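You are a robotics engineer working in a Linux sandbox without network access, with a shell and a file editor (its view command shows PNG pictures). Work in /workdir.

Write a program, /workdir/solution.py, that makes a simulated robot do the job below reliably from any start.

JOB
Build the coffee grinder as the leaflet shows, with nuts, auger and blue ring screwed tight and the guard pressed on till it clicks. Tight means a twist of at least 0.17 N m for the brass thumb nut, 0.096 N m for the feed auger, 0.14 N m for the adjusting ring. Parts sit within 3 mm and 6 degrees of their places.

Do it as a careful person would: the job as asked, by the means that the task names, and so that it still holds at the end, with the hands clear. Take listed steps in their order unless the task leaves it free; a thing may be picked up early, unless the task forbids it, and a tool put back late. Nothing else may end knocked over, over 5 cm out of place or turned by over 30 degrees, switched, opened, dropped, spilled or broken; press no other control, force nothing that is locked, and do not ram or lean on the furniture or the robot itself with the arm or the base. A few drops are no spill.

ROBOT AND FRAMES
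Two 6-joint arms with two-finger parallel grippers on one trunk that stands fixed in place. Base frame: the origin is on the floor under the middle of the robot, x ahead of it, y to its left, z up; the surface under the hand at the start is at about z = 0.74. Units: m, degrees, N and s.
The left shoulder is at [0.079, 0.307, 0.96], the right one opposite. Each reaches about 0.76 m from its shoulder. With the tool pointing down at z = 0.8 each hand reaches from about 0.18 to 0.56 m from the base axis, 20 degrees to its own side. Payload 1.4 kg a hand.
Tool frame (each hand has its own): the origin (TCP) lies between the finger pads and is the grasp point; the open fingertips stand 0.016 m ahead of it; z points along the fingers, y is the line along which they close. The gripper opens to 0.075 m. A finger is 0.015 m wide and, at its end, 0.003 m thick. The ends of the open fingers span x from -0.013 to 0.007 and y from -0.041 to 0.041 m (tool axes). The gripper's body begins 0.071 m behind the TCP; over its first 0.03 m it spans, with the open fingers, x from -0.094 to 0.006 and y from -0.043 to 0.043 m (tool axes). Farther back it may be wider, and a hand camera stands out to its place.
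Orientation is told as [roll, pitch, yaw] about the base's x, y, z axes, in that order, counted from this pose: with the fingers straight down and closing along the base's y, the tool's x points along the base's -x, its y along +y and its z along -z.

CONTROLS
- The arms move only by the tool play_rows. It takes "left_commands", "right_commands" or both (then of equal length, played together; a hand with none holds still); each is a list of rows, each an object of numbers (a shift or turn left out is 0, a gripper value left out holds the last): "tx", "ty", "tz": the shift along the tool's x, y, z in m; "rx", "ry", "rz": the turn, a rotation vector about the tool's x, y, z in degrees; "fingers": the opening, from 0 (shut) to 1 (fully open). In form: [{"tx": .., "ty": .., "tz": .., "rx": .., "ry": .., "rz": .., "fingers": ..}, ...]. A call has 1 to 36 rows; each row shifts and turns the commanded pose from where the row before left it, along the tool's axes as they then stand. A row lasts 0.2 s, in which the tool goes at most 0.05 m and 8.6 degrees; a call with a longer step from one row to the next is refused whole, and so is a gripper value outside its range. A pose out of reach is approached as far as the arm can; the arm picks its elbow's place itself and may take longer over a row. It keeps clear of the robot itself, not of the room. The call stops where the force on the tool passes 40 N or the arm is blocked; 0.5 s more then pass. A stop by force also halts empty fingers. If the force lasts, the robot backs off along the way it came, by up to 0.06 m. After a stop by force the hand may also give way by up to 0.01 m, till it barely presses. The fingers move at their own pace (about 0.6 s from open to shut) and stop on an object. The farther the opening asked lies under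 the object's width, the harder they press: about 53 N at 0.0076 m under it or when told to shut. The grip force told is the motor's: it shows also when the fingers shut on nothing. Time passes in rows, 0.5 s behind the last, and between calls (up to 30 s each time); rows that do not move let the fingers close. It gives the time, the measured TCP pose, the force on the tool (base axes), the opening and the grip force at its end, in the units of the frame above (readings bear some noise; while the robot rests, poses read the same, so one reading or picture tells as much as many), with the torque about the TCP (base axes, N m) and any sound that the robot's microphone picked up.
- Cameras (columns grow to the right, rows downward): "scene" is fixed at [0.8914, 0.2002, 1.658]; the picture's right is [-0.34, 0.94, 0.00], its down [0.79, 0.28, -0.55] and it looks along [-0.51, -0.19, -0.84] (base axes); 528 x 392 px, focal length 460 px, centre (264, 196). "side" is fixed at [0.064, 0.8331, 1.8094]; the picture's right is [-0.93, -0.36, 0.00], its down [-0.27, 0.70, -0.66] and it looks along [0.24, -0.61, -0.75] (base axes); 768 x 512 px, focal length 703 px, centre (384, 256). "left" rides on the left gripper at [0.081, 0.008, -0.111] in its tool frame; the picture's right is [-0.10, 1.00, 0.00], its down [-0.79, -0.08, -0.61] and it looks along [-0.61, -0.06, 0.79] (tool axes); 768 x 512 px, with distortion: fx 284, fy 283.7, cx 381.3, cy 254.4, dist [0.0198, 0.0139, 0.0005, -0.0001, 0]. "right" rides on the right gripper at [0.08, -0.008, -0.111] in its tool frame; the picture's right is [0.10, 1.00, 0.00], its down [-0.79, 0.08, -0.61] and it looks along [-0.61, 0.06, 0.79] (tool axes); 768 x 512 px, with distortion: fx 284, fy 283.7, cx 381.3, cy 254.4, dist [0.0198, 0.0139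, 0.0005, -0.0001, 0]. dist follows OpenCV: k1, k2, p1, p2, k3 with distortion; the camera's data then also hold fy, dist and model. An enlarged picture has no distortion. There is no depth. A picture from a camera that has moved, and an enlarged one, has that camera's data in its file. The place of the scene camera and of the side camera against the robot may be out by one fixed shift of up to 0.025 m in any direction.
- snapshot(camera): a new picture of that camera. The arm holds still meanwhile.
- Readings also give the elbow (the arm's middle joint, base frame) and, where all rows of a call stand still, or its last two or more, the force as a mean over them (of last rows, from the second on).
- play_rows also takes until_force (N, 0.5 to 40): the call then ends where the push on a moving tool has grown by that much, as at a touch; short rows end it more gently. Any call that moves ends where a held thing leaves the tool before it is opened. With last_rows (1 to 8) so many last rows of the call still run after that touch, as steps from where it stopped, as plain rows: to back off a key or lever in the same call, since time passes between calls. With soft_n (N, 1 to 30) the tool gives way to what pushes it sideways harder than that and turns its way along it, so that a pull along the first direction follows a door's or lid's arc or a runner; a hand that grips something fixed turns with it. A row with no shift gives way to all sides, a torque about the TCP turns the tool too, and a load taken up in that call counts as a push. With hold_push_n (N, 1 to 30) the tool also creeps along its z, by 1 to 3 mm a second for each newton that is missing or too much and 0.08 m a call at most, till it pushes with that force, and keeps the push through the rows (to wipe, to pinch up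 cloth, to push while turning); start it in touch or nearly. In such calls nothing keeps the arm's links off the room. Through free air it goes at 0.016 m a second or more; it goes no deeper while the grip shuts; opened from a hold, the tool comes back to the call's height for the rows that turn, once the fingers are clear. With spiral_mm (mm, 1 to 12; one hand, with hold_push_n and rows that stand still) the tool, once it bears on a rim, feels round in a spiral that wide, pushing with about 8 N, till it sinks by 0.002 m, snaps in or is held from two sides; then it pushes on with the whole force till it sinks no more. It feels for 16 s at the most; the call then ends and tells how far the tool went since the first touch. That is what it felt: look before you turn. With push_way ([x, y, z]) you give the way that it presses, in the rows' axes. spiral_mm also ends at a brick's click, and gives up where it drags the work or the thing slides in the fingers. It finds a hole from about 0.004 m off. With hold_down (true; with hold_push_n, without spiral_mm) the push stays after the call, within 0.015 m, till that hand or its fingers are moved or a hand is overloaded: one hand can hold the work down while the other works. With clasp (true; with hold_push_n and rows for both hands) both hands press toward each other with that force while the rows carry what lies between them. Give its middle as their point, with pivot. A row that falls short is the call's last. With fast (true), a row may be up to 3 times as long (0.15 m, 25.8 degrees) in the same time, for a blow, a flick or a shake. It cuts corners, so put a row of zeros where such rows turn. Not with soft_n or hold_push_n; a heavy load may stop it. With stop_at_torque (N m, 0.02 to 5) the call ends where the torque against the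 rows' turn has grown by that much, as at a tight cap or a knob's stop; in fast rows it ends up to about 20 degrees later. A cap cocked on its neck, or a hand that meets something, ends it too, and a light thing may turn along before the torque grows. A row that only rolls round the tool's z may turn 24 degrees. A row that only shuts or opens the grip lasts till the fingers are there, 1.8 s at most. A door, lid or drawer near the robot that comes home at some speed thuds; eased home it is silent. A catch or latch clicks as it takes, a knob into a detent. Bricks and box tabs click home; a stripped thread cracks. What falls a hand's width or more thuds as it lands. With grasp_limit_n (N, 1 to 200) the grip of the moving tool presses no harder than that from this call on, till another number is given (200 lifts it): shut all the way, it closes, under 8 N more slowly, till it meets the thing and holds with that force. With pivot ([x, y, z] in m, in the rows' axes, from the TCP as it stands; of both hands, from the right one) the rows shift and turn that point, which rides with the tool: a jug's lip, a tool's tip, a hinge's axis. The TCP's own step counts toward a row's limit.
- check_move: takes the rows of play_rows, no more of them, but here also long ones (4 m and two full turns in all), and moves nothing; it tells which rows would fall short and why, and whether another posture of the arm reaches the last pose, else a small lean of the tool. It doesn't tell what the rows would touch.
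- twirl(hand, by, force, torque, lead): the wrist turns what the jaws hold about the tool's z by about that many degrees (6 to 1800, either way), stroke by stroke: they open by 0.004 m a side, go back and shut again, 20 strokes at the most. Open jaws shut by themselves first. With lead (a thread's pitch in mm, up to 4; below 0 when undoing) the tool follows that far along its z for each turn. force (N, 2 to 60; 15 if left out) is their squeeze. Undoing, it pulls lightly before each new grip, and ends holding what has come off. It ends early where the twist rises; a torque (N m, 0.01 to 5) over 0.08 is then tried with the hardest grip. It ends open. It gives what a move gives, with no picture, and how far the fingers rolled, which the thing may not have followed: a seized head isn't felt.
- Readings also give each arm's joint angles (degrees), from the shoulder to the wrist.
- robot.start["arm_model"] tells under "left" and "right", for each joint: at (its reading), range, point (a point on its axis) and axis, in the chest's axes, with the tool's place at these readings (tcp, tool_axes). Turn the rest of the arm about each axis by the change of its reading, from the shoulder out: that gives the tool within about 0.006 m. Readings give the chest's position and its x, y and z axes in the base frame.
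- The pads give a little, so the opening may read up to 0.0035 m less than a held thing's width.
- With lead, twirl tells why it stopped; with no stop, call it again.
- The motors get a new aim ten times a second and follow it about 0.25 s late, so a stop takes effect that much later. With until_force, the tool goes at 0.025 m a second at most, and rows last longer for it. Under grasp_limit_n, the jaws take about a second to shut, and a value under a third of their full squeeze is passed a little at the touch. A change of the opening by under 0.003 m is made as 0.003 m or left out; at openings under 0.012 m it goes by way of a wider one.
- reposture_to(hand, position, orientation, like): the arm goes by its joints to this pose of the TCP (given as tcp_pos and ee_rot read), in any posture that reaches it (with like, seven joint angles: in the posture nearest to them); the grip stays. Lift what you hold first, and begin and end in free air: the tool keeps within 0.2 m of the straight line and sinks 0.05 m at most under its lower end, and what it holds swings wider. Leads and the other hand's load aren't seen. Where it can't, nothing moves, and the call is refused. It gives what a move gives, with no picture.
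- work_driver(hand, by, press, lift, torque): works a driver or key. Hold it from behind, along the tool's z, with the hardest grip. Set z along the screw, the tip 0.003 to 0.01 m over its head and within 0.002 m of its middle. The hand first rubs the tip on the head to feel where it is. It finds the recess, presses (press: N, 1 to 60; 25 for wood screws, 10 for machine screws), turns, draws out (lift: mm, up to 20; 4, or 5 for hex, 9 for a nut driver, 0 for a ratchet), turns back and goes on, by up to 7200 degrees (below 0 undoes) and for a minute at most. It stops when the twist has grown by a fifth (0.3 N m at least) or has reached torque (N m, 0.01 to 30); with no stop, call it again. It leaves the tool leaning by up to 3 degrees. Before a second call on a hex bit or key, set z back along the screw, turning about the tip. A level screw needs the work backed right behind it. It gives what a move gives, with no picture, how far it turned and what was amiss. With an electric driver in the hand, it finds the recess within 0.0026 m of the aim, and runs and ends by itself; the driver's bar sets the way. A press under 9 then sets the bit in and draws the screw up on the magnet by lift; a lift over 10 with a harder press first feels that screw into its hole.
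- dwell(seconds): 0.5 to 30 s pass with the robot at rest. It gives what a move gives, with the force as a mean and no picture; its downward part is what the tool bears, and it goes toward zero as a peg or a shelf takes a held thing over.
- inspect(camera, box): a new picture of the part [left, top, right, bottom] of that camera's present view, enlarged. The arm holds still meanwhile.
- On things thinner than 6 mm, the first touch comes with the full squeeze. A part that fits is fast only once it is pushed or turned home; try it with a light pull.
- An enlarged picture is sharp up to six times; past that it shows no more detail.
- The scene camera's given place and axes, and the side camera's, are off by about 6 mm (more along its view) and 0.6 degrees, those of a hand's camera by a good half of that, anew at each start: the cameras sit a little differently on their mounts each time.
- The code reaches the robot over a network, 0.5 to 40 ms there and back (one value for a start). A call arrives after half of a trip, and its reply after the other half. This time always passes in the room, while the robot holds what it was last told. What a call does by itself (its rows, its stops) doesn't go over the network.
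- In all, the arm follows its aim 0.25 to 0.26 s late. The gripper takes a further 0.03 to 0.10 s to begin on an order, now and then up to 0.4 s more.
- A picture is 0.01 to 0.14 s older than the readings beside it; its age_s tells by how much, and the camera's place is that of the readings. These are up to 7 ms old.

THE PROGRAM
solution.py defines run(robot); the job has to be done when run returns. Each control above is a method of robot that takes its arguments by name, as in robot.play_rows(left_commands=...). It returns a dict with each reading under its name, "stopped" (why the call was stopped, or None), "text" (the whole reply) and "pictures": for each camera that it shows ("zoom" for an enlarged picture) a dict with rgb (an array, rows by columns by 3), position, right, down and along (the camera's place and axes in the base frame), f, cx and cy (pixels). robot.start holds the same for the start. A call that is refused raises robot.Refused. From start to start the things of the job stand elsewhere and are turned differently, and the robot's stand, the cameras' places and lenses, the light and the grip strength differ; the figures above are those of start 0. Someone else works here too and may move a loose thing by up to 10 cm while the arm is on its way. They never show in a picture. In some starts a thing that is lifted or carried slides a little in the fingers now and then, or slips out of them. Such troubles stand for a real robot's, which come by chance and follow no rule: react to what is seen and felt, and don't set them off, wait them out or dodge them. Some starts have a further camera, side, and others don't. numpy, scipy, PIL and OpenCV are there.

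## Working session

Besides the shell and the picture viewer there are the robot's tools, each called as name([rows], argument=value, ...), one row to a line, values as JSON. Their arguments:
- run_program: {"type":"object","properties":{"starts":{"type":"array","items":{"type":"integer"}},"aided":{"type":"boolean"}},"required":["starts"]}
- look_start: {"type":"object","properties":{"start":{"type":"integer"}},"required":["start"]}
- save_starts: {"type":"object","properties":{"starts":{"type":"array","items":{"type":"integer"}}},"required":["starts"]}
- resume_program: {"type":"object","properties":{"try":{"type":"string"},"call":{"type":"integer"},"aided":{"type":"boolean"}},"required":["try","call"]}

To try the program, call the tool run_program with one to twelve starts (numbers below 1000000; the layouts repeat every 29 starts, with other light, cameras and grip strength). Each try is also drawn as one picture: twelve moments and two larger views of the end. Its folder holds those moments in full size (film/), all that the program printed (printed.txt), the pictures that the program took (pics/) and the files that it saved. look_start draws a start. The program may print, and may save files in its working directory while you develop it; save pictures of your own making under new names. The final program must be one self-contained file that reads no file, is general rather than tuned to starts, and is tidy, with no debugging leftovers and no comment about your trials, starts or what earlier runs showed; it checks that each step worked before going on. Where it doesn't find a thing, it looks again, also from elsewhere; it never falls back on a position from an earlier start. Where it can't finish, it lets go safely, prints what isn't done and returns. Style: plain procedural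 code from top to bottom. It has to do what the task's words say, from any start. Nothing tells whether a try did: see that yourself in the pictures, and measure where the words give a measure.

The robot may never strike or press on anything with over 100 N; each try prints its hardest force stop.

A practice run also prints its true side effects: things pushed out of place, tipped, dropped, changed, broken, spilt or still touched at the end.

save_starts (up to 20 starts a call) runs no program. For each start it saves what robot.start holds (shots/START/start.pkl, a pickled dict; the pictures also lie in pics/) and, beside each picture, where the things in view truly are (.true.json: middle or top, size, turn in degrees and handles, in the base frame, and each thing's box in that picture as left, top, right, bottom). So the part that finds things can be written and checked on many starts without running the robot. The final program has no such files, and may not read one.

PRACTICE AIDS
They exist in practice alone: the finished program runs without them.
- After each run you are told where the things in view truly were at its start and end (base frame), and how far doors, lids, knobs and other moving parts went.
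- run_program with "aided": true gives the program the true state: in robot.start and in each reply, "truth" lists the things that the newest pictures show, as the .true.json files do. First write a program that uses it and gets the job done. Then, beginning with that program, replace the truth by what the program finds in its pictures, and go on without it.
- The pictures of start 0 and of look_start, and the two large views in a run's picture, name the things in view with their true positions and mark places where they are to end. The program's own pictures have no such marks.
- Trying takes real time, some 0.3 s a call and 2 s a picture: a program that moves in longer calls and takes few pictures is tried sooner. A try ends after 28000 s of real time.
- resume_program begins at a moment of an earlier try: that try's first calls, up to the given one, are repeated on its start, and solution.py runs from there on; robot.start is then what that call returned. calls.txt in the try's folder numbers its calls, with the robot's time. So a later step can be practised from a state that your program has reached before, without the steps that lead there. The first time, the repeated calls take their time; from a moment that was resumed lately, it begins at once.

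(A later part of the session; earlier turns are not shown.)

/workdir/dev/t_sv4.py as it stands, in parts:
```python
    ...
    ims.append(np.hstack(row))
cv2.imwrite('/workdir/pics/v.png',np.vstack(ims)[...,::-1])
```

run_program(starts=[308,290,295,296,298,300,301,302,304,305,306,307])

```text
start 308: the program ran to its end; ended at 2169 s after 1513 calls; force stops 0; side effects: none; picture: runs/035_start308/film.png
truly, at the start (base frame, m): grinder base middle [0.603, -0.03, 0.779], turned -170.0 degrees; drive gear middle [0.446, 0.123, 0.757], turned -88.0 degrees; grinding chamber middle [0.621, 0.19, 0.772], turned -90.0 degrees; felt washer middle [0.531, 0.13, 0.757], turned -90.0 degrees; paddle wheel middle [0.521, 0.21, 0.759], turned -90.0 degrees; cone burr middle [0.412, 0.196, 0.757], turned -139.0 degrees; short spring middle [0.422, -0.362, 0.755], turned 59.0 degrees; short spring middle [0.386, -0.315, 0.747], turned 110.0 degrees; short spring middle [0.444, -0.275, 0.755], turned 51.0 degrees; burr carrier middle [0.64, -0.192, 0.759], turned -71.0 degrees; ring burr middle [0.526, 0.305, 0.76], turned -90.0 degrees; hopper gasket middle [0.516, -0.34, 0.753], turned -90.0 degrees; brass thumb nut middle [0.545, -0.434, 0.755], turned -74.0 degrees; brass thumb nut middle [0.387, -0.433, 0.751], turned 174.0 degrees; feed auger middle [0.411, 0.336, 0.759], turned 151.0 degrees; adjusting ring middle [0.512, -0.226, 0.756], turned 82.0 degrees
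truly, at the end (base frame, m): grinder base middle [0.448, -0.05, 0.779], turned -163.0 degrees; drive gear middle [0.448, -0.05, 0.767], turned -108.0 degrees; grinding chamber middle [0.446, -0.046, 0.792], turned -162.0 degrees; felt washer middle [0.448, -0.049, 0.778], turned -112.0 degrees; paddle wheel middle [0.448, -0.049, 0.785], turned -122.0 degrees; cone burr middle [0.448, -0.049, 0.798], turned 180.0 degrees; short spring middle [0.41, -0.042, 0.801], turned 100.0 degrees; short spring middle [0.472, -0.022, 0.801], turned 141.0 degrees; short spring middle [0.459, -0.086, 0.801], turned 73.0 degrees; burr carrier middle [0.453, -0.043, 0.806], turned -42.0 degrees; ring burr middle [0.447, -0.049, 0.81], turned -133.0 degrees; hopper gasket middle [0.447, -0.05, 0.83], turned -64.0 degrees; brass thumb nut middle [0.383, -0.07, 0.779], turned -61.0 degrees; brass thumb nut middle [0.513, -0.029, 0.779], turned 114.0 degrees; feed auger middle [0.448, -0.05, 0.818], turned 91.0 degrees; adjusting ring middle [0.447, -0.05, 0.822], turned 105.0 degrees
Trying again: the left arm stopped: stopped in row 1 (left hand): the held thing left the tool; the commanded pose is now the measured one
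Trying again: the ring burr isn't under the hand
Trying again: the hopper gasket isn't seen in the fingers
Trying again: the hopper gasket isn't on its place
The grinder is built.

start 290: the program ran to its end; ended at 1597 s after 1080 calls; force stops 0; side effects: none; picture: runs/035_start290/film.png
truly, at the start (base frame, m): grinder base middle [0.524, 0.005, 0.779], turned -103.0 degrees; drive gear middle [0.329, 0.128, 0.755], turned 47.0 degrees; grinding chamber middle [0.521, 0.24, 0.772], turned -90.0 degrees; felt washer middle [0.431, 0.18, 0.757], turned -90.0 degrees; paddle wheel middle [0.421, 0.26, 0.759], turned -90.0 degrees; cone burr middle [0.308, 0.252, 0.757], turned 65.0 degrees; short spring middle [0.307, -0.367, 0.755], turned -58.0 degrees; short spring middle [0.386, -0.335, 0.755], turned 170.0 degrees; short spring middle [0.576, -0.291, 0.755], turned -106.0 degrees; burr carrier middle [0.536, -0.2, 0.759], turned -90.0 degrees; ring burr middle [0.402, 0.374, 0.76], turned -159.0 degrees; hopper gasket middle [0.416, -0.29, 0.753], turned -90.0 degrees; brass thumb nut middle [0.336, -0.145, 0.755], turned 131.0 degrees; brass thumb nut middle [0.285, -0.42, 0.747], turned 51.0 degrees; feed auger middle [0.489, 0.429, 0.749], turned -169.0 degrees; adjusting ring middle [0.437, -0.216, 0.756], turned -179.0 degrees
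truly, at the end (base frame, m): grinder base middle [0.395, 0.007, 0.779], turned -101.0 degrees; drive gear middle [0.395, 0.007, 0.767], turned 59.0 degrees; grinding chamber middle [0.391, 0.008, 0.792], turned -101.0 degrees; felt washer middle [0.395, 0.007, 0.778], turned -62.0 degrees; paddle wheel middle [0.395, 0.007, 0.785], turned -124.0 degrees; cone burr middle [0.395, 0.007, 0.798], turned 71.0 degrees; short spring middle [0.382, 0.043, 0.801], turned 19.0 degrees; short spring middle [0.432, 0.0, 0.801], turned -146.0 degrees; short spring middle [0.37, -0.021, 0.801], turned -86.0 degrees; burr carrier middle [0.405, 0.005, 0.806], turned -101.0 degrees; ring burr middle [0.395, 0.007, 0.81], turned 147.0 degrees; hopper gasket middle [0.396, 0.007, 0.83], turned -48.0 degrees; brass thumb nut middle [0.382, -0.06, 0.779], turned 104.0 degrees; brass thumb nut middle [0.408, 0.074, 0.779], turned 175.0 degrees; feed auger middle [0.395, 0.007, 0.818], turned 26.0 degrees; adjusting ring middle [0.395, 0.007, 0.822], turned -155.0 degrees
The grinder is built.

start 295: the program ran to its end; ended at 1620 s after 1142 calls; force stops 0; side effects: none; picture: runs/035_start295/film.png
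truly, at the start (base frame, m): grinder base middle [0.483, 0.006, 0.779], turned -101.0 degrees; drive gear middle [0.595, 0.375, 0.757], turned -155.0 degrees; grinding chamber middle [0.574, 0.237, 0.772], turned -93.0 degrees; felt washer middle [0.48, 0.182, 0.757], turned -93.0 degrees; paddle wheel middle [0.474, 0.263, 0.759], turned -93.0 degrees; cone burr middle [0.351, 0.215, 0.757], turned -122.0 degrees; short spring middle [0.366, -0.399, 0.755], turned 164.0 degrees; short spring middle [0.615, -0.197, 0.755], turned -12.0 degrees; short spring middle [0.347, -0.168, 0.755], turned 141.0 degrees; burr carrier middle [0.55, -0.192, 0.759], turned -6.0 degrees; ring burr middle [0.45, 0.376, 0.76], turned 25.0 degrees; hopper gasket middle [0.456, -0.278, 0.753], turned -87.0 degrees; brass thumb nut middle [0.371, -0.25, 0.755], turned -78.0 degrees; brass thumb nut middle [0.437, -0.377, 0.755], turned -55.0 degrees; feed auger middle [0.393, 0.412, 0.759], turned 178.0 degrees; adjusting ring middle [0.452, -0.183, 0.756], turned -87.0 degrees
truly, at the end (base frame, m): grinder base middle [0.406, 0.009, 0.779], turned -97.0 degrees; drive gear middle [0.406, 0.009, 0.767], turned 165.0 degrees; grinding chamber middle [0.401, 0.01, 0.792], turned -97.0 degrees; felt washer middle [0.405, 0.009, 0.778], turned -115.0 degrees; paddle wheel middle [0.406, 0.009, 0.785], turned -130.0 degrees; cone burr middle [0.406, 0.009, 0.798], turned -82.0 degrees; short spring middle [0.383, -0.022, 0.801], turned -127.0 degrees; short spring middle [0.39, 0.044, 0.801], turned 23.0 degrees; short spring middle [0.443, 0.005, 0.801], turned 168.0 degrees; burr carrier middle [0.401, 0.018, 0.806], turned 23.0 degrees; ring burr middle [0.406, 0.009, 0.81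], turned -22.0 degrees; hopper gasket middle [0.405, 0.01, 0.83], turned -49.0 degrees; brass thumb nut middle [0.398, -0.058, 0.779], turned -82.0 degrees; brass thumb nut middle [0.414, 0.077, 0.779], turned -20.0 degrees; feed auger middle [0.406, 0.009, 0.818], turned 123.0 degrees; adjusting ring middle [0.405, 0.009, 0.822], turned -58.0 degrees
The grinder is built.

start 296: the program ran to its end; ended at 1666 s after 1101 calls; force stops 0; side effects: none; picture: runs/035_start296/film.png
truly, at the start (base frame, m): grinder base middle [0.637, 0.057, 0.779], turned -175.0 degrees; drive gear middle [0.397, 0.264, 0.757], turned 83.0 degrees; grinding chamber middle [0.621, 0.29, 0.772], turned -90.0 degrees; felt washer middle [0.531, 0.23, 0.757], turned -90.0 degrees; paddle wheel middle [0.521, 0.31, 0.759], turned -90.0 degrees; cone burr middle [0.401, 0.472, 0.753], turned 81.0 degrees; short spring middle [0.389, -0.336, 0.747], turned -64.0 degrees; short spring middle [0.431, -0.231, 0.755], turned 111.0 degrees; short spring middle [0.385, -0.369, 0.747], turned 70.0 degrees; burr carrier middle [0.636, -0.15, 0.759], turned -90.0 degrees; ring burr middle [0.525, 0.389, 0.76], turned 167.0 degrees; hopper gasket middle [0.612, -0.243, 0.753], turned 135.0 degrees; brass thumb nut middle [0.471, -0.169, 0.755], turned -172.0 degrees; brass thumb nut middle [0.387, -0.239, 0.749], turned 132.0 degrees; feed auger middle [0.417, 0.162, 0.749], turned -162.0 degrees; adjusting ring middle [0.535, -0.128, 0.756], turned 103.0 degrees
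truly, at the end (base frame, m): grinder base middle [0.447, 0.072, 0.779], turned -140.0 degrees; drive gear middle [0.447, 0.072, 0.767], turned 57.0 degrees; grinding chamber middle [0.444, 0.076, 0.792], turned -139.0 degrees; felt washer middle [0.446, 0.072, 0.778], turned -109.0 degrees; paddle wheel middle [0.446, 0.072, 0.785], turned -121.0 degrees; cone burr middle [0.446, 0.072, 0.798], turned -37.0 degrees; short spring middle [0.459, 0.108, 0.801], turned 1.0 degrees; short spring middle [0.472, 0.043, 0.801], turned 76.0 degrees; short spring middle [0.41, 0.065, 0.801], turned 101.0 degrees; burr carrier middle [0.45, 0.081, 0.806], turned -19.0 degrees; ring burr middle [0.447, 0.072, 0.81], turned 135.0 degrees; hopper gasket middle [0.447, 0.072, 0.83], turned 177.0 degrees; brass thumb nut middle [0.395, 0.028, 0.779], turned -169.0 degrees; brass thumb nut middle [0.498, 0.116, 0.779], turned 172.0 degrees; feed auger middle [0.447, 0.072, 0.818], turned -105.0 degrees; adjusting ring middle [0.447, 0.072, 0.822], turned 128.0 degrees
The grinder is built.

start 298: the program ran to its end; ended at 2153 s after 1395 calls; force stops 0; side effects: none; picture: runs/035_start298/film.png
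truly, at the start (base frame, m): grinder base middle [0.452, 0.056, 0.779], turned -1.0 degrees; drive gear middle [0.364, 0.177, 0.756], turned -175.0 degrees; grinding chamber middle [0.532, 0.285, 0.772], turned -89.0 degrees; felt washer middle [0.442, 0.224, 0.757], turned -89.0 degrees; paddle wheel middle [0.431, 0.304, 0.759], turned -89.0 degrees; cone burr middle [0.36, 0.449, 0.757], turned 177.0 degrees; short spring middle [0.5, -0.336, 0.755], turned 178.0 degrees; short spring middle [0.343, -0.272, 0.755], turned 88.0 degrees; short spring middle [0.291, -0.235, 0.755], turned -77.0 degrees; burr carrier middle [0.541, -0.158, 0.759], turned -101.0 degrees; ring burr middle [0.404, 0.368, 0.76], turned 5.0 degrees; hopper gasket middle [0.406, -0.223, 0.753], turned -101.0 degrees; brass thumb nut middle [0.398, -0.341, 0.755], turned -140.0 degrees; brass thumb nut middle [0.287, -0.096, 0.747], turned -31.0 degrees; feed auger middle [0.291, 0.24, 0.749], turned -100.0 degrees; adjusting ring middle [0.439, -0.124, 0.756], turned -23.0 degrees
truly, at the end (base frame, m): grinder base middle [0.452, 0.056, 0.779], turned -1.0 degrees; drive gear middle [0.452, 0.056, 0.767], turned -151.0 degrees; grinding chamber middle [0.452, 0.051, 0.792], turned -1.0 degrees; felt washer middle [0.451, 0.056, 0.778], turned -114.0 degrees; paddle wheel middle [0.452, 0.056, 0.785], turned -122.0 degrees; cone burr middle [0.451, 0.056, 0.798], turned 114.0 degrees; short spring middle [0.418, 0.037, 0.801], turned -128.0 degrees; short spring middle [0.484, 0.035, 0.801], turned 104.0 degrees; short spring middle [0.453, 0.093, 0.801], turned -47.0 degrees; burr carrier middle [0.46, 0.05, 0.806], turned -122.0 degrees; ring burr middle [0.451, 0.055, 0.81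], turned -32.0 degrees; hopper gasket middle [0.452, 0.055, 0.83], turned -71.0 degrees; brass thumb nut middle [0.384, 0.057, 0.779], turned -112.0 degrees; brass thumb nut middle [0.52, 0.055, 0.779], turned -35.0 degrees; feed auger middle [0.452, 0.056, 0.818], turned 81.0 degrees; adjusting ring middle [0.452, 0.055, 0.822], turned -11.0 degrees
Trying again: the grinding chamber isn't under the hand
The grinder is built.

start 300: the program ran to its end; ended at 1700 s after 1204 calls; force stops 0; side effects: none; picture: runs/035_start300/film.png
truly, at the start (base frame, m): grinder base middle [0.619, -0.02, 0.779], turned 173.0 degrees; drive gear middle [0.414, 0.129, 0.757], turned -163.0 degrees; grinding chamber middle [0.632, 0.227, 0.772], turned -90.0 degrees; felt washer middle [0.541, 0.167, 0.757], turned -90.0 degrees; paddle wheel middle [0.531, 0.247, 0.759], turned -90.0 degrees; cone burr middle [0.45, 0.226, 0.757], turned -70.0 degrees; short spring middle [0.673, -0.377, 0.755], turned -57.0 degrees; short spring middle [0.436, -0.27, 0.755], turned 130.0 degrees; short spring middle [0.385, -0.322, 0.747], turned -101.0 degrees; burr carrier middle [0.622, -0.226, 0.759], turned -81.0 degrees; ring burr middle [0.528, 0.324, 0.76], turned 171.0 degrees; hopper gasket middle [0.528, -0.285, 0.753], turned -89.0 degrees; brass thumb nut middle [0.401, -0.374, 0.75], turned -106.0 degrees; brass thumb nut middle [0.417, -0.179, 0.755], turned -63.0 degrees; feed auger middle [0.426, 0.284, 0.759], turned -175.0 degrees; adjusting ring middle [0.527, -0.19, 0.756], turned -89.0 degrees
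truly, at the end (base frame, m): grinder base middle [0.441, -0.007, 0.779], turned -168.0 degrees; drive gear middle [0.441, -0.007, 0.767], turned -173.0 degrees; grinding chamber middle [0.44, -0.003, 0.792], turned -168.0 degrees; felt washer middle [0.441, -0.007, 0.778], turned -116.0 degrees; paddle wheel middle [0.441, -0.006, 0.785], turned -125.0 degrees; cone burr middle [0.441, -0.007, 0.798], turned -76.0 degrees; short spring middle [0.405, 0.004, 0.801], turned -18.0 degrees; short spring middle [0.47, 0.019, 0.801], turned 154.0 degrees; short spring middle [0.449, -0.045, 0.801], turned -77.0 degrees; burr carrier middle [0.448, -0.001, 0.806], turned -48.0 degrees; ring burr middle [0.44, -0.008, 0.81], turned 132.0 degrees; hopper gasket middle [0.44, -0.007, 0.83], turned -53.0 degrees; brass thumb nut middle [0.507, 0.008, 0.779], turned 172.0 degrees; brass thumb nut middle [0.374, -0.021, 0.779], turned -62.0 degrees; feed auger middle [0.441, -0.007, 0.818], turned 149.0 degrees; adjusting ring middle [0.441, -0.008, 0.822], turned -64.0 degrees
The grinder is built.

start 301: the program ran to its end; ended at 1686 s after 1154 calls; force stops 0; side effects: none; picture: runs/035_start301/film.png
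truly, at the start (base frame, m): grinder base middle [0.565, 0.043, 0.779], turned 24.0 degrees; drive gear middle [0.368, 0.282, 0.757], turned -163.0 degrees; grinding chamber middle [0.59, 0.293, 0.772], turned -92.0 degrees; felt washer middle [0.498, 0.236, 0.757], turned -92.0 degrees; paddle wheel middle [0.49, 0.316, 0.759], turned -92.0 degrees; cone burr middle [0.393, 0.19, 0.754], turned -7.0 degrees; short spring middle [0.582, -0.076, 0.747], turned 140.0 degrees; short spring middle [0.377, -0.089, 0.755], turned 131.0 degrees; short spring middle [0.421, -0.19, 0.755], turned 0.0 degrees; burr carrier middle [0.586, -0.144, 0.759], turned -89.0 degrees; ring burr middle [0.48, 0.421, 0.76], turned 88.0 degrees; hopper gasket middle [0.468, -0.237, 0.753], turned -89.0 degrees; brass thumb nut middle [0.366, -0.248, 0.755], turned 62.0 degrees; brass thumb nut middle [0.427, -0.331, 0.755], turned -92.0 degrees; feed auger middle [0.394, 0.468, 0.759], turned 1.0 degrees; adjusting ring middle [0.467, -0.142, 0.756], turned -89.0 degrees
truly, at the end (base frame, m): grinder base middle [0.406, 0.056, 0.779], turned 19.0 degrees; drive gear middle [0.406, 0.056, 0.767], turned 162.0 degrees; grinding chamber middle [0.407, 0.052, 0.792], turned 19.0 degrees; felt washer middle [0.406, 0.056, 0.778], turned -118.0 degrees; paddle wheel middle [0.406, 0.056, 0.785], turned -129.0 degrees; cone burr middle [0.406, 0.056, 0.798], turned 33.0 degrees; short spring middle [0.393, 0.092, 0.801], turned 174.0 degrees; short spring middle [0.381, 0.027, 0.801], turned 139.0 degrees; short spring middle [0.443, 0.048, 0.801], turned 34.0 degrees; burr carrier middle [0.402, 0.065, 0.806], turned 19.0 degrees; ring burr middle [0.405, 0.056, 0.81], turned 37.0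 degrees; hopper gasket middle [0.405, 0.056, 0.83], turned -41.0 degrees; brass thumb nut middle [0.471, 0.078, 0.779], turned 70.0 degrees; brass thumb nut middle [0.342, 0.034, 0.779], turned -59.0 degrees; feed auger middle [0.406, 0.056, 0.818], turned -60.0 degrees; adjusting ring middle [0.406, 0.056, 0.822], turned -69.0 degrees
The grinder is built.

start 302: the program ran to its end; ended at 1904 s after 1391 calls; force stops 0; side effects: none; picture: runs/035_start302/film.png
truly, at the start (base frame, m): grinder base middle [0.612, -0.039, 0.779], turned -16.0 degrees; drive gear middle [0.442, 0.134, 0.757], turned 83.0 degrees; grinding chamber middle [0.671, 0.19, 0.772], turned -90.0 degrees; felt washer middle [0.581, 0.13, 0.757], turned -90.0 degrees; paddle wheel middle [0.571, 0.21, 0.759], turned -90.0 degrees; cone burr middle [0.458, 0.251, 0.757], turned 152.0 degrees; short spring middle [0.501, -0.254, 0.755], turned 106.0 degrees; short spring middle [0.51, -0.389, 0.755], turned -137.0 degrees; short spring middle [0.535, -0.439, 0.755], turned 141.0 degrees; burr carrier middle [0.653, -0.259, 0.759], turned -11.0 degrees; ring burr middle [0.576, 0.305, 0.76], turned -90.0 degrees; hopper gasket middle [0.559, -0.33, 0.753], turned -91.0 degrees; brass thumb nut middle [0.432, -0.188, 0.75], turned -167.0 degrees; brass thumb nut middle [0.439, -0.379, 0.755], turned 123.0 degrees; feed auger middle [0.645, 0.328, 0.759], turned 117.0 degrees; adjusting ring middle [0.551, -0.198, 0.756], turned 70.0 degrees
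truly, at the end (base frame, m): grinder base middle [0.502, -0.058, 0.779], turned -34.0 degrees; drive gear middle [0.502, -0.058, 0.767], turned 28.0 degrees; grinding chamber middle [0.5, -0.061, 0.792], turned -34.0 degrees; felt washer middle [0.502, -0.058, 0.778], turned -112.0 degrees; paddle wheel middle [0.502, -0.058, 0.785], turned -116.0 degrees; cone burr middle [0.502, -0.058, 0.798], turned 158.0 degrees; short spring middle [0.525, -0.026, 0.801], turned 145.0 degrees; short spring middle [0.465, -0.054, 0.801], turned -95.0 degrees; short spring middle [0.519, -0.091, 0.801], turned -177.0 degrees; burr carrier middle [0.508, -0.049, 0.806], turned -35.0 degrees; ring burr middle [0.503, -0.058, 0.81], turned -133.0 degrees; hopper gasket middle [0.503, -0.057, 0.83], turned -52.0 degrees; brass thumb nut middle [0.446, -0.019, 0.779], turned 94.0 degrees; brass thumb nut middle [0.558, -0.096, 0.779], turned 131.0 degrees; feed auger middle [0.502, -0.058, 0.818], turned 72.0 degrees; adjusting ring middle [0.503, -0.057, 0.822], turned 97.0 degrees
The grinder is built.

start 304: the program ran to its end; ended at 1740 s after 1222 calls; force stops 0; side effects: none; picture: runs/035_start304/film.png
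truly, at the start (base frame, m): grinder base middle [0.52, 0.092, 0.779], turned 173.0 degrees; drive gear middle [0.396, 0.342, 0.757], turned -77.0 degrees; grinding chamber middle [0.572, 0.34, 0.772], turned -90.0 degrees; felt washer middle [0.481, 0.28, 0.757], turned -90.0 degrees; paddle wheel middle [0.471, 0.36, 0.759], turned -90.0 degrees; cone burr middle [0.339, 0.231, 0.753], turned -85.0 degrees; short spring middle [0.612, -0.073, 0.755], turned 127.0 degrees; short spring middle [0.347, -0.15, 0.755], turned 51.0 degrees; short spring middle [0.423, -0.285, 0.755], turned 45.0 degrees; burr carrier middle [0.57, -0.136, 0.759], turned -170.0 degrees; ring burr middle [0.415, 0.445, 0.76], turned -105.0 degrees; hopper gasket middle [0.456, -0.178, 0.753], turned -3.0 degrees; brass thumb nut middle [0.402, -0.245, 0.755], turned -137.0 degrees; brass thumb nut middle [0.381, -0.054, 0.755], turned 125.0 degrees; feed auger middle [0.544, 0.526, 0.749], turned 179.0 degrees; adjusting ring middle [0.454, -0.101, 0.756], turned -92.0 degrees
truly, at the end (base frame, m): grinder base middle [0.414, 0.103, 0.779], turned -169.0 degrees; drive gear middle [0.414, 0.103, 0.767], turned -86.0 degrees; grinding chamber middle [0.413, 0.108, 0.792], turned -169.0 degrees; felt washer middle [0.414, 0.103, 0.778], turned -116.0 degrees; paddle wheel middle [0.414, 0.103, 0.785], turned -130.0 degrees; cone burr middle [0.414, 0.103, 0.798], turned -161.0 degrees; short spring middle [0.422, 0.066, 0.801], turned -169.0 degrees; short spring middle [0.443, 0.128, 0.801], turned 85.0 degrees; short spring middle [0.378, 0.117, 0.801], turned 93.0 degrees; burr carrier middle [0.415, 0.094, 0.806], turned -170.0 degrees; ring burr middle [0.414, 0.104, 0.81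], turned -159.0 degrees; hopper gasket middle [0.414, 0.103, 0.83], turned 33.0 degrees; brass thumb nut middle [0.481, 0.116, 0.779], turned -118.0 degrees; brass thumb nut middle [0.347, 0.091, 0.779], turned 99.0 degrees; feed auger middle [0.414, 0.103, 0.818], turned 129.0 degrees; adjusting ring middle [0.414, 0.104, 0.822], turned -79.0 degrees
Trying again: the left arm stopped: stopped in row 3 (left hand): the held thing left the tool; the commanded pose is now the measured one
The grinder is built.

start 305: the program ran to its end; ended at 1872 s after 1280 calls; force stops 0; side effects: none; picture: runs/035_start305/film.png
truly, at the start (base frame, m): grinder base middle [0.556, 0.096, 0.779], turned -96.0 degrees; drive gear middle [0.458, 0.255, 0.757], turned 63.0 degrees; grinding chamber middle [0.649, 0.31, 0.772], turned 59.0 degrees; felt washer middle [0.531, 0.28, 0.757], turned -90.0 degrees; paddle wheel middle [0.521, 0.36, 0.759], turned -90.0 degrees; cone burr middle [0.384, 0.506, 0.753], turned -28.0 degrees; short spring middle [0.399, -0.067, 0.755], turned -16.0 degrees; short spring middle [0.517, -0.043, 0.755], turned 33.0 degrees; short spring middle [0.407, -0.096, 0.755], turned -172.0 degrees; burr carrier middle [0.62, -0.087, 0.759], turned -167.0 degrees; ring burr middle [0.514, 0.469, 0.76], turned -35.0 degrees; hopper gasket middle [0.516, -0.19, 0.753], turned -90.0 degrees; brass thumb nut middle [0.641, -0.17, 0.755], turned 140.0 degrees; brass thumb nut middle [0.418, -0.233, 0.756], turned 104.0 degrees; feed auger middle [0.468, 0.327, 0.759], turned -10.0 degrees; adjusting ring middle [0.512, -0.112, 0.756], turned -152.0 degrees
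truly, at the end (base frame, m): grinder base middle [0.451, 0.104, 0.779], turned -97.0 degrees; drive gear middle [0.45, 0.104, 0.767], turned 38.0 degrees; grinding chamber middle [0.446, 0.105, 0.792], turned -96.0 degrees; felt washer middle [0.451, 0.104, 0.778], turned -112.0 degrees; paddle wheel middle [0.45, 0.104, 0.785], turned -124.0 degrees; cone burr middle [0.45, 0.104, 0.798], turned -49.0 degrees; short spring middle [0.434, 0.139, 0.801], turned 23.0 degrees; short spring middle [0.488, 0.099, 0.801], turned 62.0 degrees; short spring middle [0.428, 0.073, 0.801], turned -141.0 degrees; burr carrier middle [0.444, 0.097, 0.806], turned 144.0 degrees; ring burr middle [0.449, 0.104, 0.81], turned -79.0 degrees; hopper gasket middle [0.449, 0.105, 0.83], turned -61.0 degrees; brass thumb nut middle [0.443, 0.036, 0.779], turned 147.0 degrees; brass thumb nut middle [0.458, 0.171, 0.779], turned 130.0 degrees; feed auger middle [0.451, 0.104, 0.818], turned -41.0 degrees; adjusting ring middle [0.449, 0.104, 0.822], turned -125.0 degrees
The grinder is built.

start 306: the program ran to its end; ended at 1647 s after 1124 calls; force stops 0; side effects: none; picture: runs/035_start306/film.png
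truly, at the start (base frame, m): grinder base middle [0.528, 0.102, 0.779], turned -80.0 degrees; drive gear middle [0.373, 0.32, 0.757], turned 170.0 degrees; grinding chamber middle [0.585, 0.333, 0.772], turned -95.0 degrees; felt washer middle [0.489, 0.281, 0.757], turned -95.0 degrees; paddle wheel middle [0.486, 0.362, 0.759], turned -95.0 degrees; cone burr middle [0.591, 0.508, 0.755], turned 33.0 degrees; short spring middle [0.427, -0.24, 0.755], turned -120.0 degrees; short spring middle [0.408, -0.173, 0.755], turned 55.0 degrees; short spring middle [0.422, -0.298, 0.755], turned -34.0 degrees; burr carrier middle [0.585, -0.084, 0.759], turned -88.0 degrees; ring burr middle [0.499, 0.456, 0.76], turned -95.0 degrees; hopper gasket middle [0.467, -0.163, 0.753], turned -107.0 degrees; brass thumb nut middle [0.335, -0.043, 0.749], turned -78.0 degrees; brass thumb nut middle [0.332, -0.095, 0.752], turned -78.0 degrees; feed auger middle [0.336, 0.472, 0.751], turned 158.0 degrees; adjusting ring middle [0.45, -0.066, 0.756], turned 149.0 degrees
truly, at the end (base frame, m): grinder base middle [0.402, 0.109, 0.779], turned -68.0 degrees; drive gear middle [0.402, 0.109, 0.767], turned 139.0 degrees; grinding chamber middle [0.397, 0.107, 0.792], turned -68.0 degrees; felt washer middle [0.402, 0.108, 0.778], turned -108.0 degrees; paddle wheel middle [0.402, 0.109, 0.785], turned -130.0 degrees; cone burr middle [0.402, 0.109, 0.798], turned -43.0 degrees; short spring middle [0.371, 0.132, 0.801], turned -78.0 degrees; short spring middle [0.436, 0.124, 0.801], turned 93.0 degrees; short spring middle [0.395, 0.071, 0.801], turned 17.0 degrees; burr carrier middle [0.393, 0.114, 0.806], turned 52.0 degrees; ring burr middle [0.401, 0.109, 0.81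], turned -133.0 degrees; hopper gasket middle [0.402, 0.109, 0.83], turned -80.0 degrees; brass thumb nut middle [0.428, 0.046, 0.779], turned -123.0 degrees; brass thumb nut middle [0.376, 0.172, 0.779], turned 21.0 degrees; feed auger middle [0.402, 0.109, 0.818], turned 86.0 degrees; adjusting ring middle [0.401, 0.109, 0.822], turned 165.0 degrees
The grinder is built.

start 307: the program ran to its end; ended at 1796 s after 1222 calls; force stops 0; side effects: none; picture: runs/035_start307/film.png
truly, at the start (base frame, m): grinder base middle [0.545, -0.048, 0.779], turned -91.0 degrees; drive gear middle [0.388, 0.08, 0.757], turned 23.0 degrees; grinding chamber middle [0.631, 0.155, 0.772], turned -84.0 degrees; felt washer middle [0.519, 0.117, 0.757], turned -89.0 degrees; paddle wheel middle [0.508, 0.197, 0.759], turned -89.0 degrees; cone burr middle [0.387, 0.304, 0.757], turned -131.0 degrees; short spring middle [0.694, -0.178, 0.747], turned 153.0 degrees; short spring middle [0.558, -0.182, 0.747], turned -117.0 degrees; short spring middle [0.464, -0.285, 0.755], turned 106.0 degrees; burr carrier middle [0.623, -0.275, 0.759], turned 165.0 degrees; ring burr middle [0.493, 0.3, 0.76], turned 98.0 degrees; hopper gasket middle [0.516, -0.34, 0.753], turned -90.0 degrees; brass thumb nut middle [0.387, -0.229, 0.749], turned 131.0 degrees; brass thumb nut middle [0.466, -0.441, 0.755], turned -154.0 degrees; feed auger middle [0.461, 0.096, 0.759], turned 142.0 degrees; adjusting ring middle [0.516, -0.245, 0.756], turned -90.0 degrees
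truly, at the end (base frame, m): grinder base middle [0.451, -0.057, 0.779], turned -78.0 degrees; drive gear middle [0.451, -0.057, 0.767], turned 21.0 degrees; grinding chamber middle [0.447, -0.058, 0.792], turned -79.0 degrees; felt washer middle [0.452, -0.057, 0.778], turned 54.0 degrees; paddle wheel middle [0.452, -0.056, 0.785], turned -124.0 degrees; cone burr middle [0.452, -0.057, 0.798], turned 153.0 degrees; short spring middle [0.439, -0.094, 0.801], turned 169.0 degrees; short spring middle [0.488, -0.05, 0.801], turned -124.0 degrees; short spring middle [0.427, -0.028, 0.801], turned 139.0 degrees; burr carrier middle [0.448, -0.067, 0.806], turned 161.0 degrees; ring burr middle [0.451, -0.057, 0.81], turned 57.0 degrees; hopper gasket middle [0.451, -0.057, 0.83], turned -52.0 degrees; brass thumb nut middle [0.438, 0.01, 0.779], turned 127.0 degrees; brass thumb nut middle [0.465, -0.123, 0.779], turned -141.0 degrees; feed auger middle [0.451, -0.057, 0.818], turned 129.0 degrees; adjusting ring middle [0.451, -0.058, 0.822], turned -66.0 degrees
Trying again: the left arm stopped: stopped in row 6 (left hand): the held thing left the tool; the commanded pose is now the measured one
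Trying again: the fingers missed the felt washer
Trying again: the right arm stopped: stopped in row 9 (right hand): the held thing left the tool; the commanded pose is now the measured one
The grinder is built.
```

```bash
cd /workdir; ls runs/035_start308 runs/035_start308/film; ls runs/035_start308/pics | tail -6; rm -f pics/v.png; python3 - <<'E'
import cv2,glob,numpy as np
ims=[]
for s in (308,290,295,296,298,300,301,302,304,305,306,307):
    f=sorted(glob.glob(f'runs/035_start{s}/pics/*.png'),key=lambda p:int(p.split('/')[-1].split('_')[0]))[-1]
    im=cv2.imread(f);im=(255*(im/255.)**0.75).astype(np.uint8);im=cv2.resize(im,(400,int(400*im.shape[0]/im.shape[1])),interpolation=cv2.INTER_AREA)
    o=np.zeros((330,400,3),np.uint8);o[:min(330,im.shape[0])]=im[:330];cv2.putText(o,str(s),(5,22),0,0.7,(0,255,255),2);ims.append(o)
cv2.imwrite('pics/v.png',np.vstack([np.hstack(ims[i:i+4]) for i in (0,4,8)]))
E
```

```text
runs/035_start308:
calls.txt
film
film.png
pics
printed.txt
solution.py

runs/035_start308/film:
00_0s.png
01_49s.png
02_126s.png
03_208s.png
04_328s.png
05_521s.png
06_795s.png
07_983s.png
08_1210s.png
09_1489s.png
10_1835s.png
11_2169s.png
976_zoom.json
976_zoom.png
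981_zoom.json
981_zoom.png
982_zoom.json
982_zoom.png
```

View /workdir/pics/v.png

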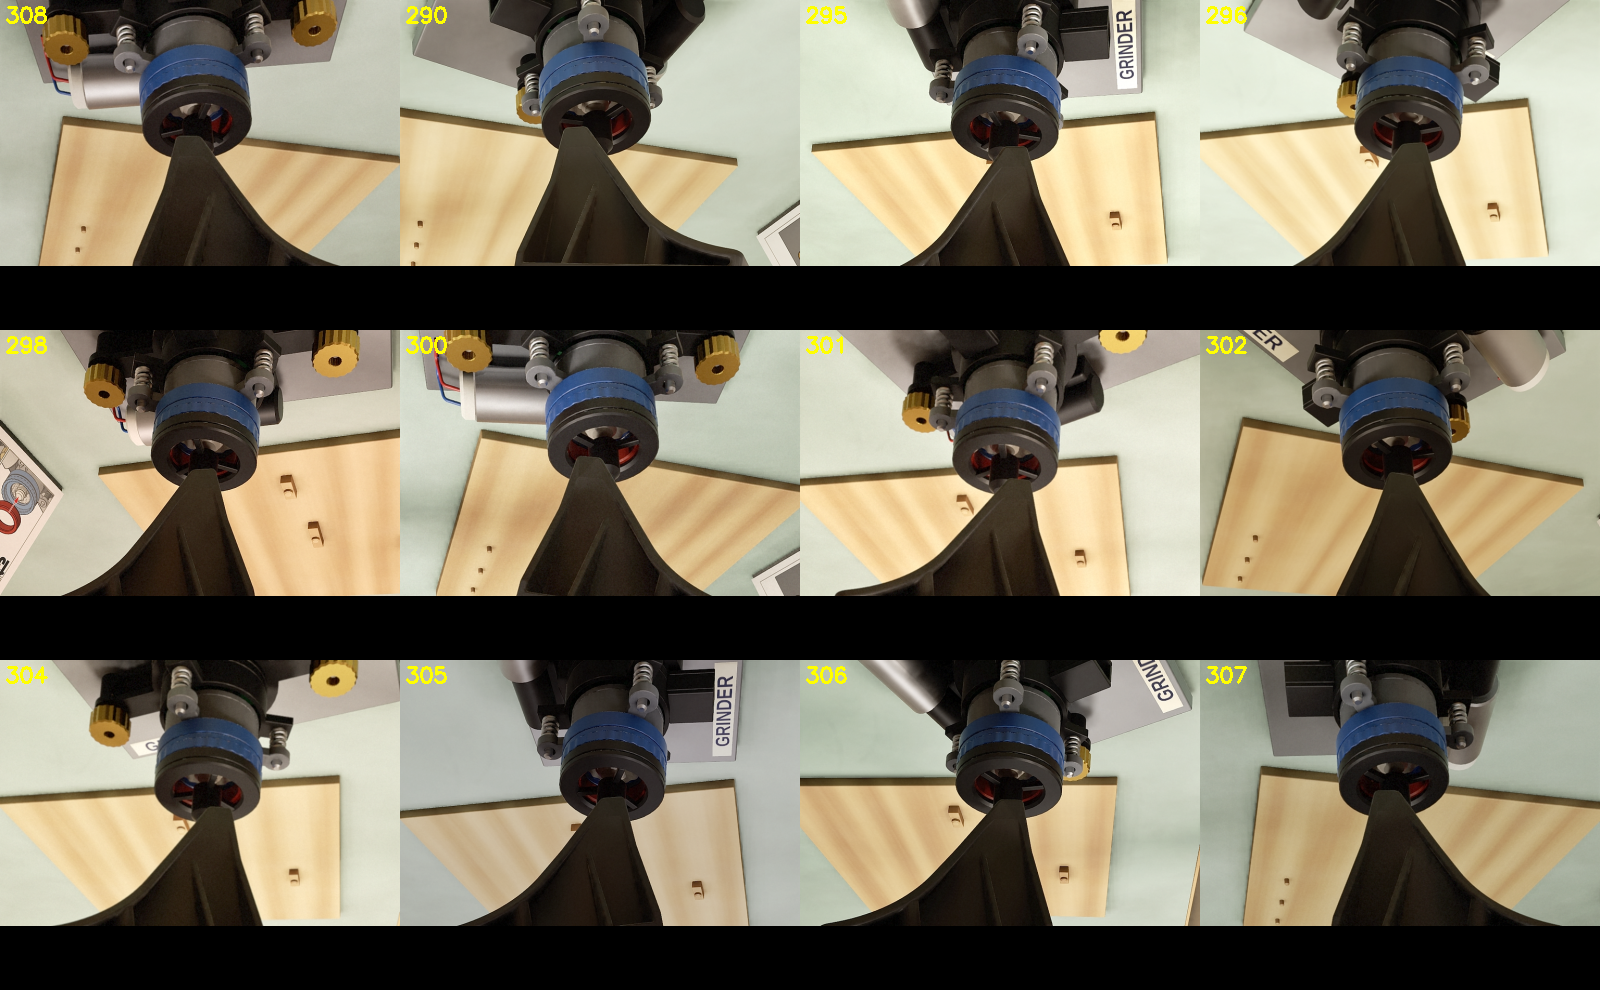

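View /workdir/runs/035_start308/film.png

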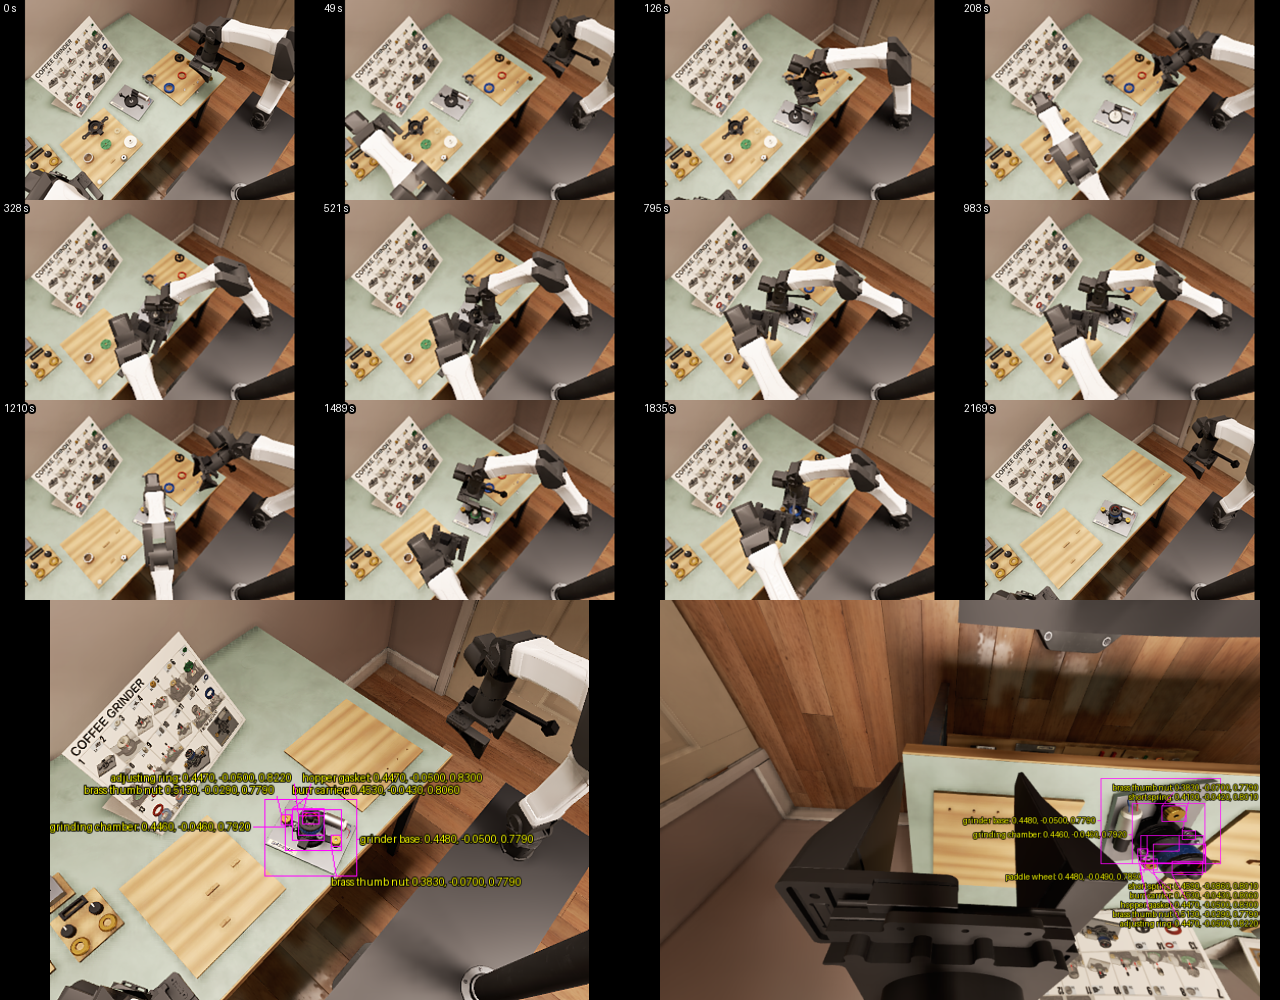

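```bash
cd /workdir; for d in runs/035_*; do cmp -s solution.py $d/solution.py && echo -n "same " || echo -n "DIFFERS:$d "; done; echo; cat runs/035_*/printed.txt | cut -c1-100 | sed -E 's/(left|right) arm stopped.*held thing.*/held thing left the tool/' | sort | uniq -c; grep -n "#" solution.py | grep -v -- "-----" | cut -c1-170
```

```text
same same same same same same same same same same same same 
     12 The grinder is built.
      1 Trying again: the fingers missed the felt washer
      1 Trying again: the grinding chamber isn't under the hand
      4 Trying again: the held thing left the tool
      1 Trying again: the hopper gasket isn't on its place
      1 Trying again: the hopper gasket isn't seen in the fingers
      1 Trying again: the ring burr isn't under the hand
21:# Balls round the hand that have to keep off the robot's stand: x, y, z in the tool's axes, and the radius.
24:# Per joint: the gears' play, the sag per metre of lever, how far a move down or up ends behind its aim, the least move that
25:# breaks the friction, how much a move scatters, and the stiffness (N m per radian).
33:# How far a fit may take a thing: shifts along x, y, z and turns about them.
815:# Threads: the twist that counts as tight (N m), the pitch, and the grip (N) while running down.
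819:# Where the fingertips press a part home: the radius and the height on it, and the most force (N).
2121:        # The fingers squeeze the gasket narrower than its ring, so they have to open above that.
```

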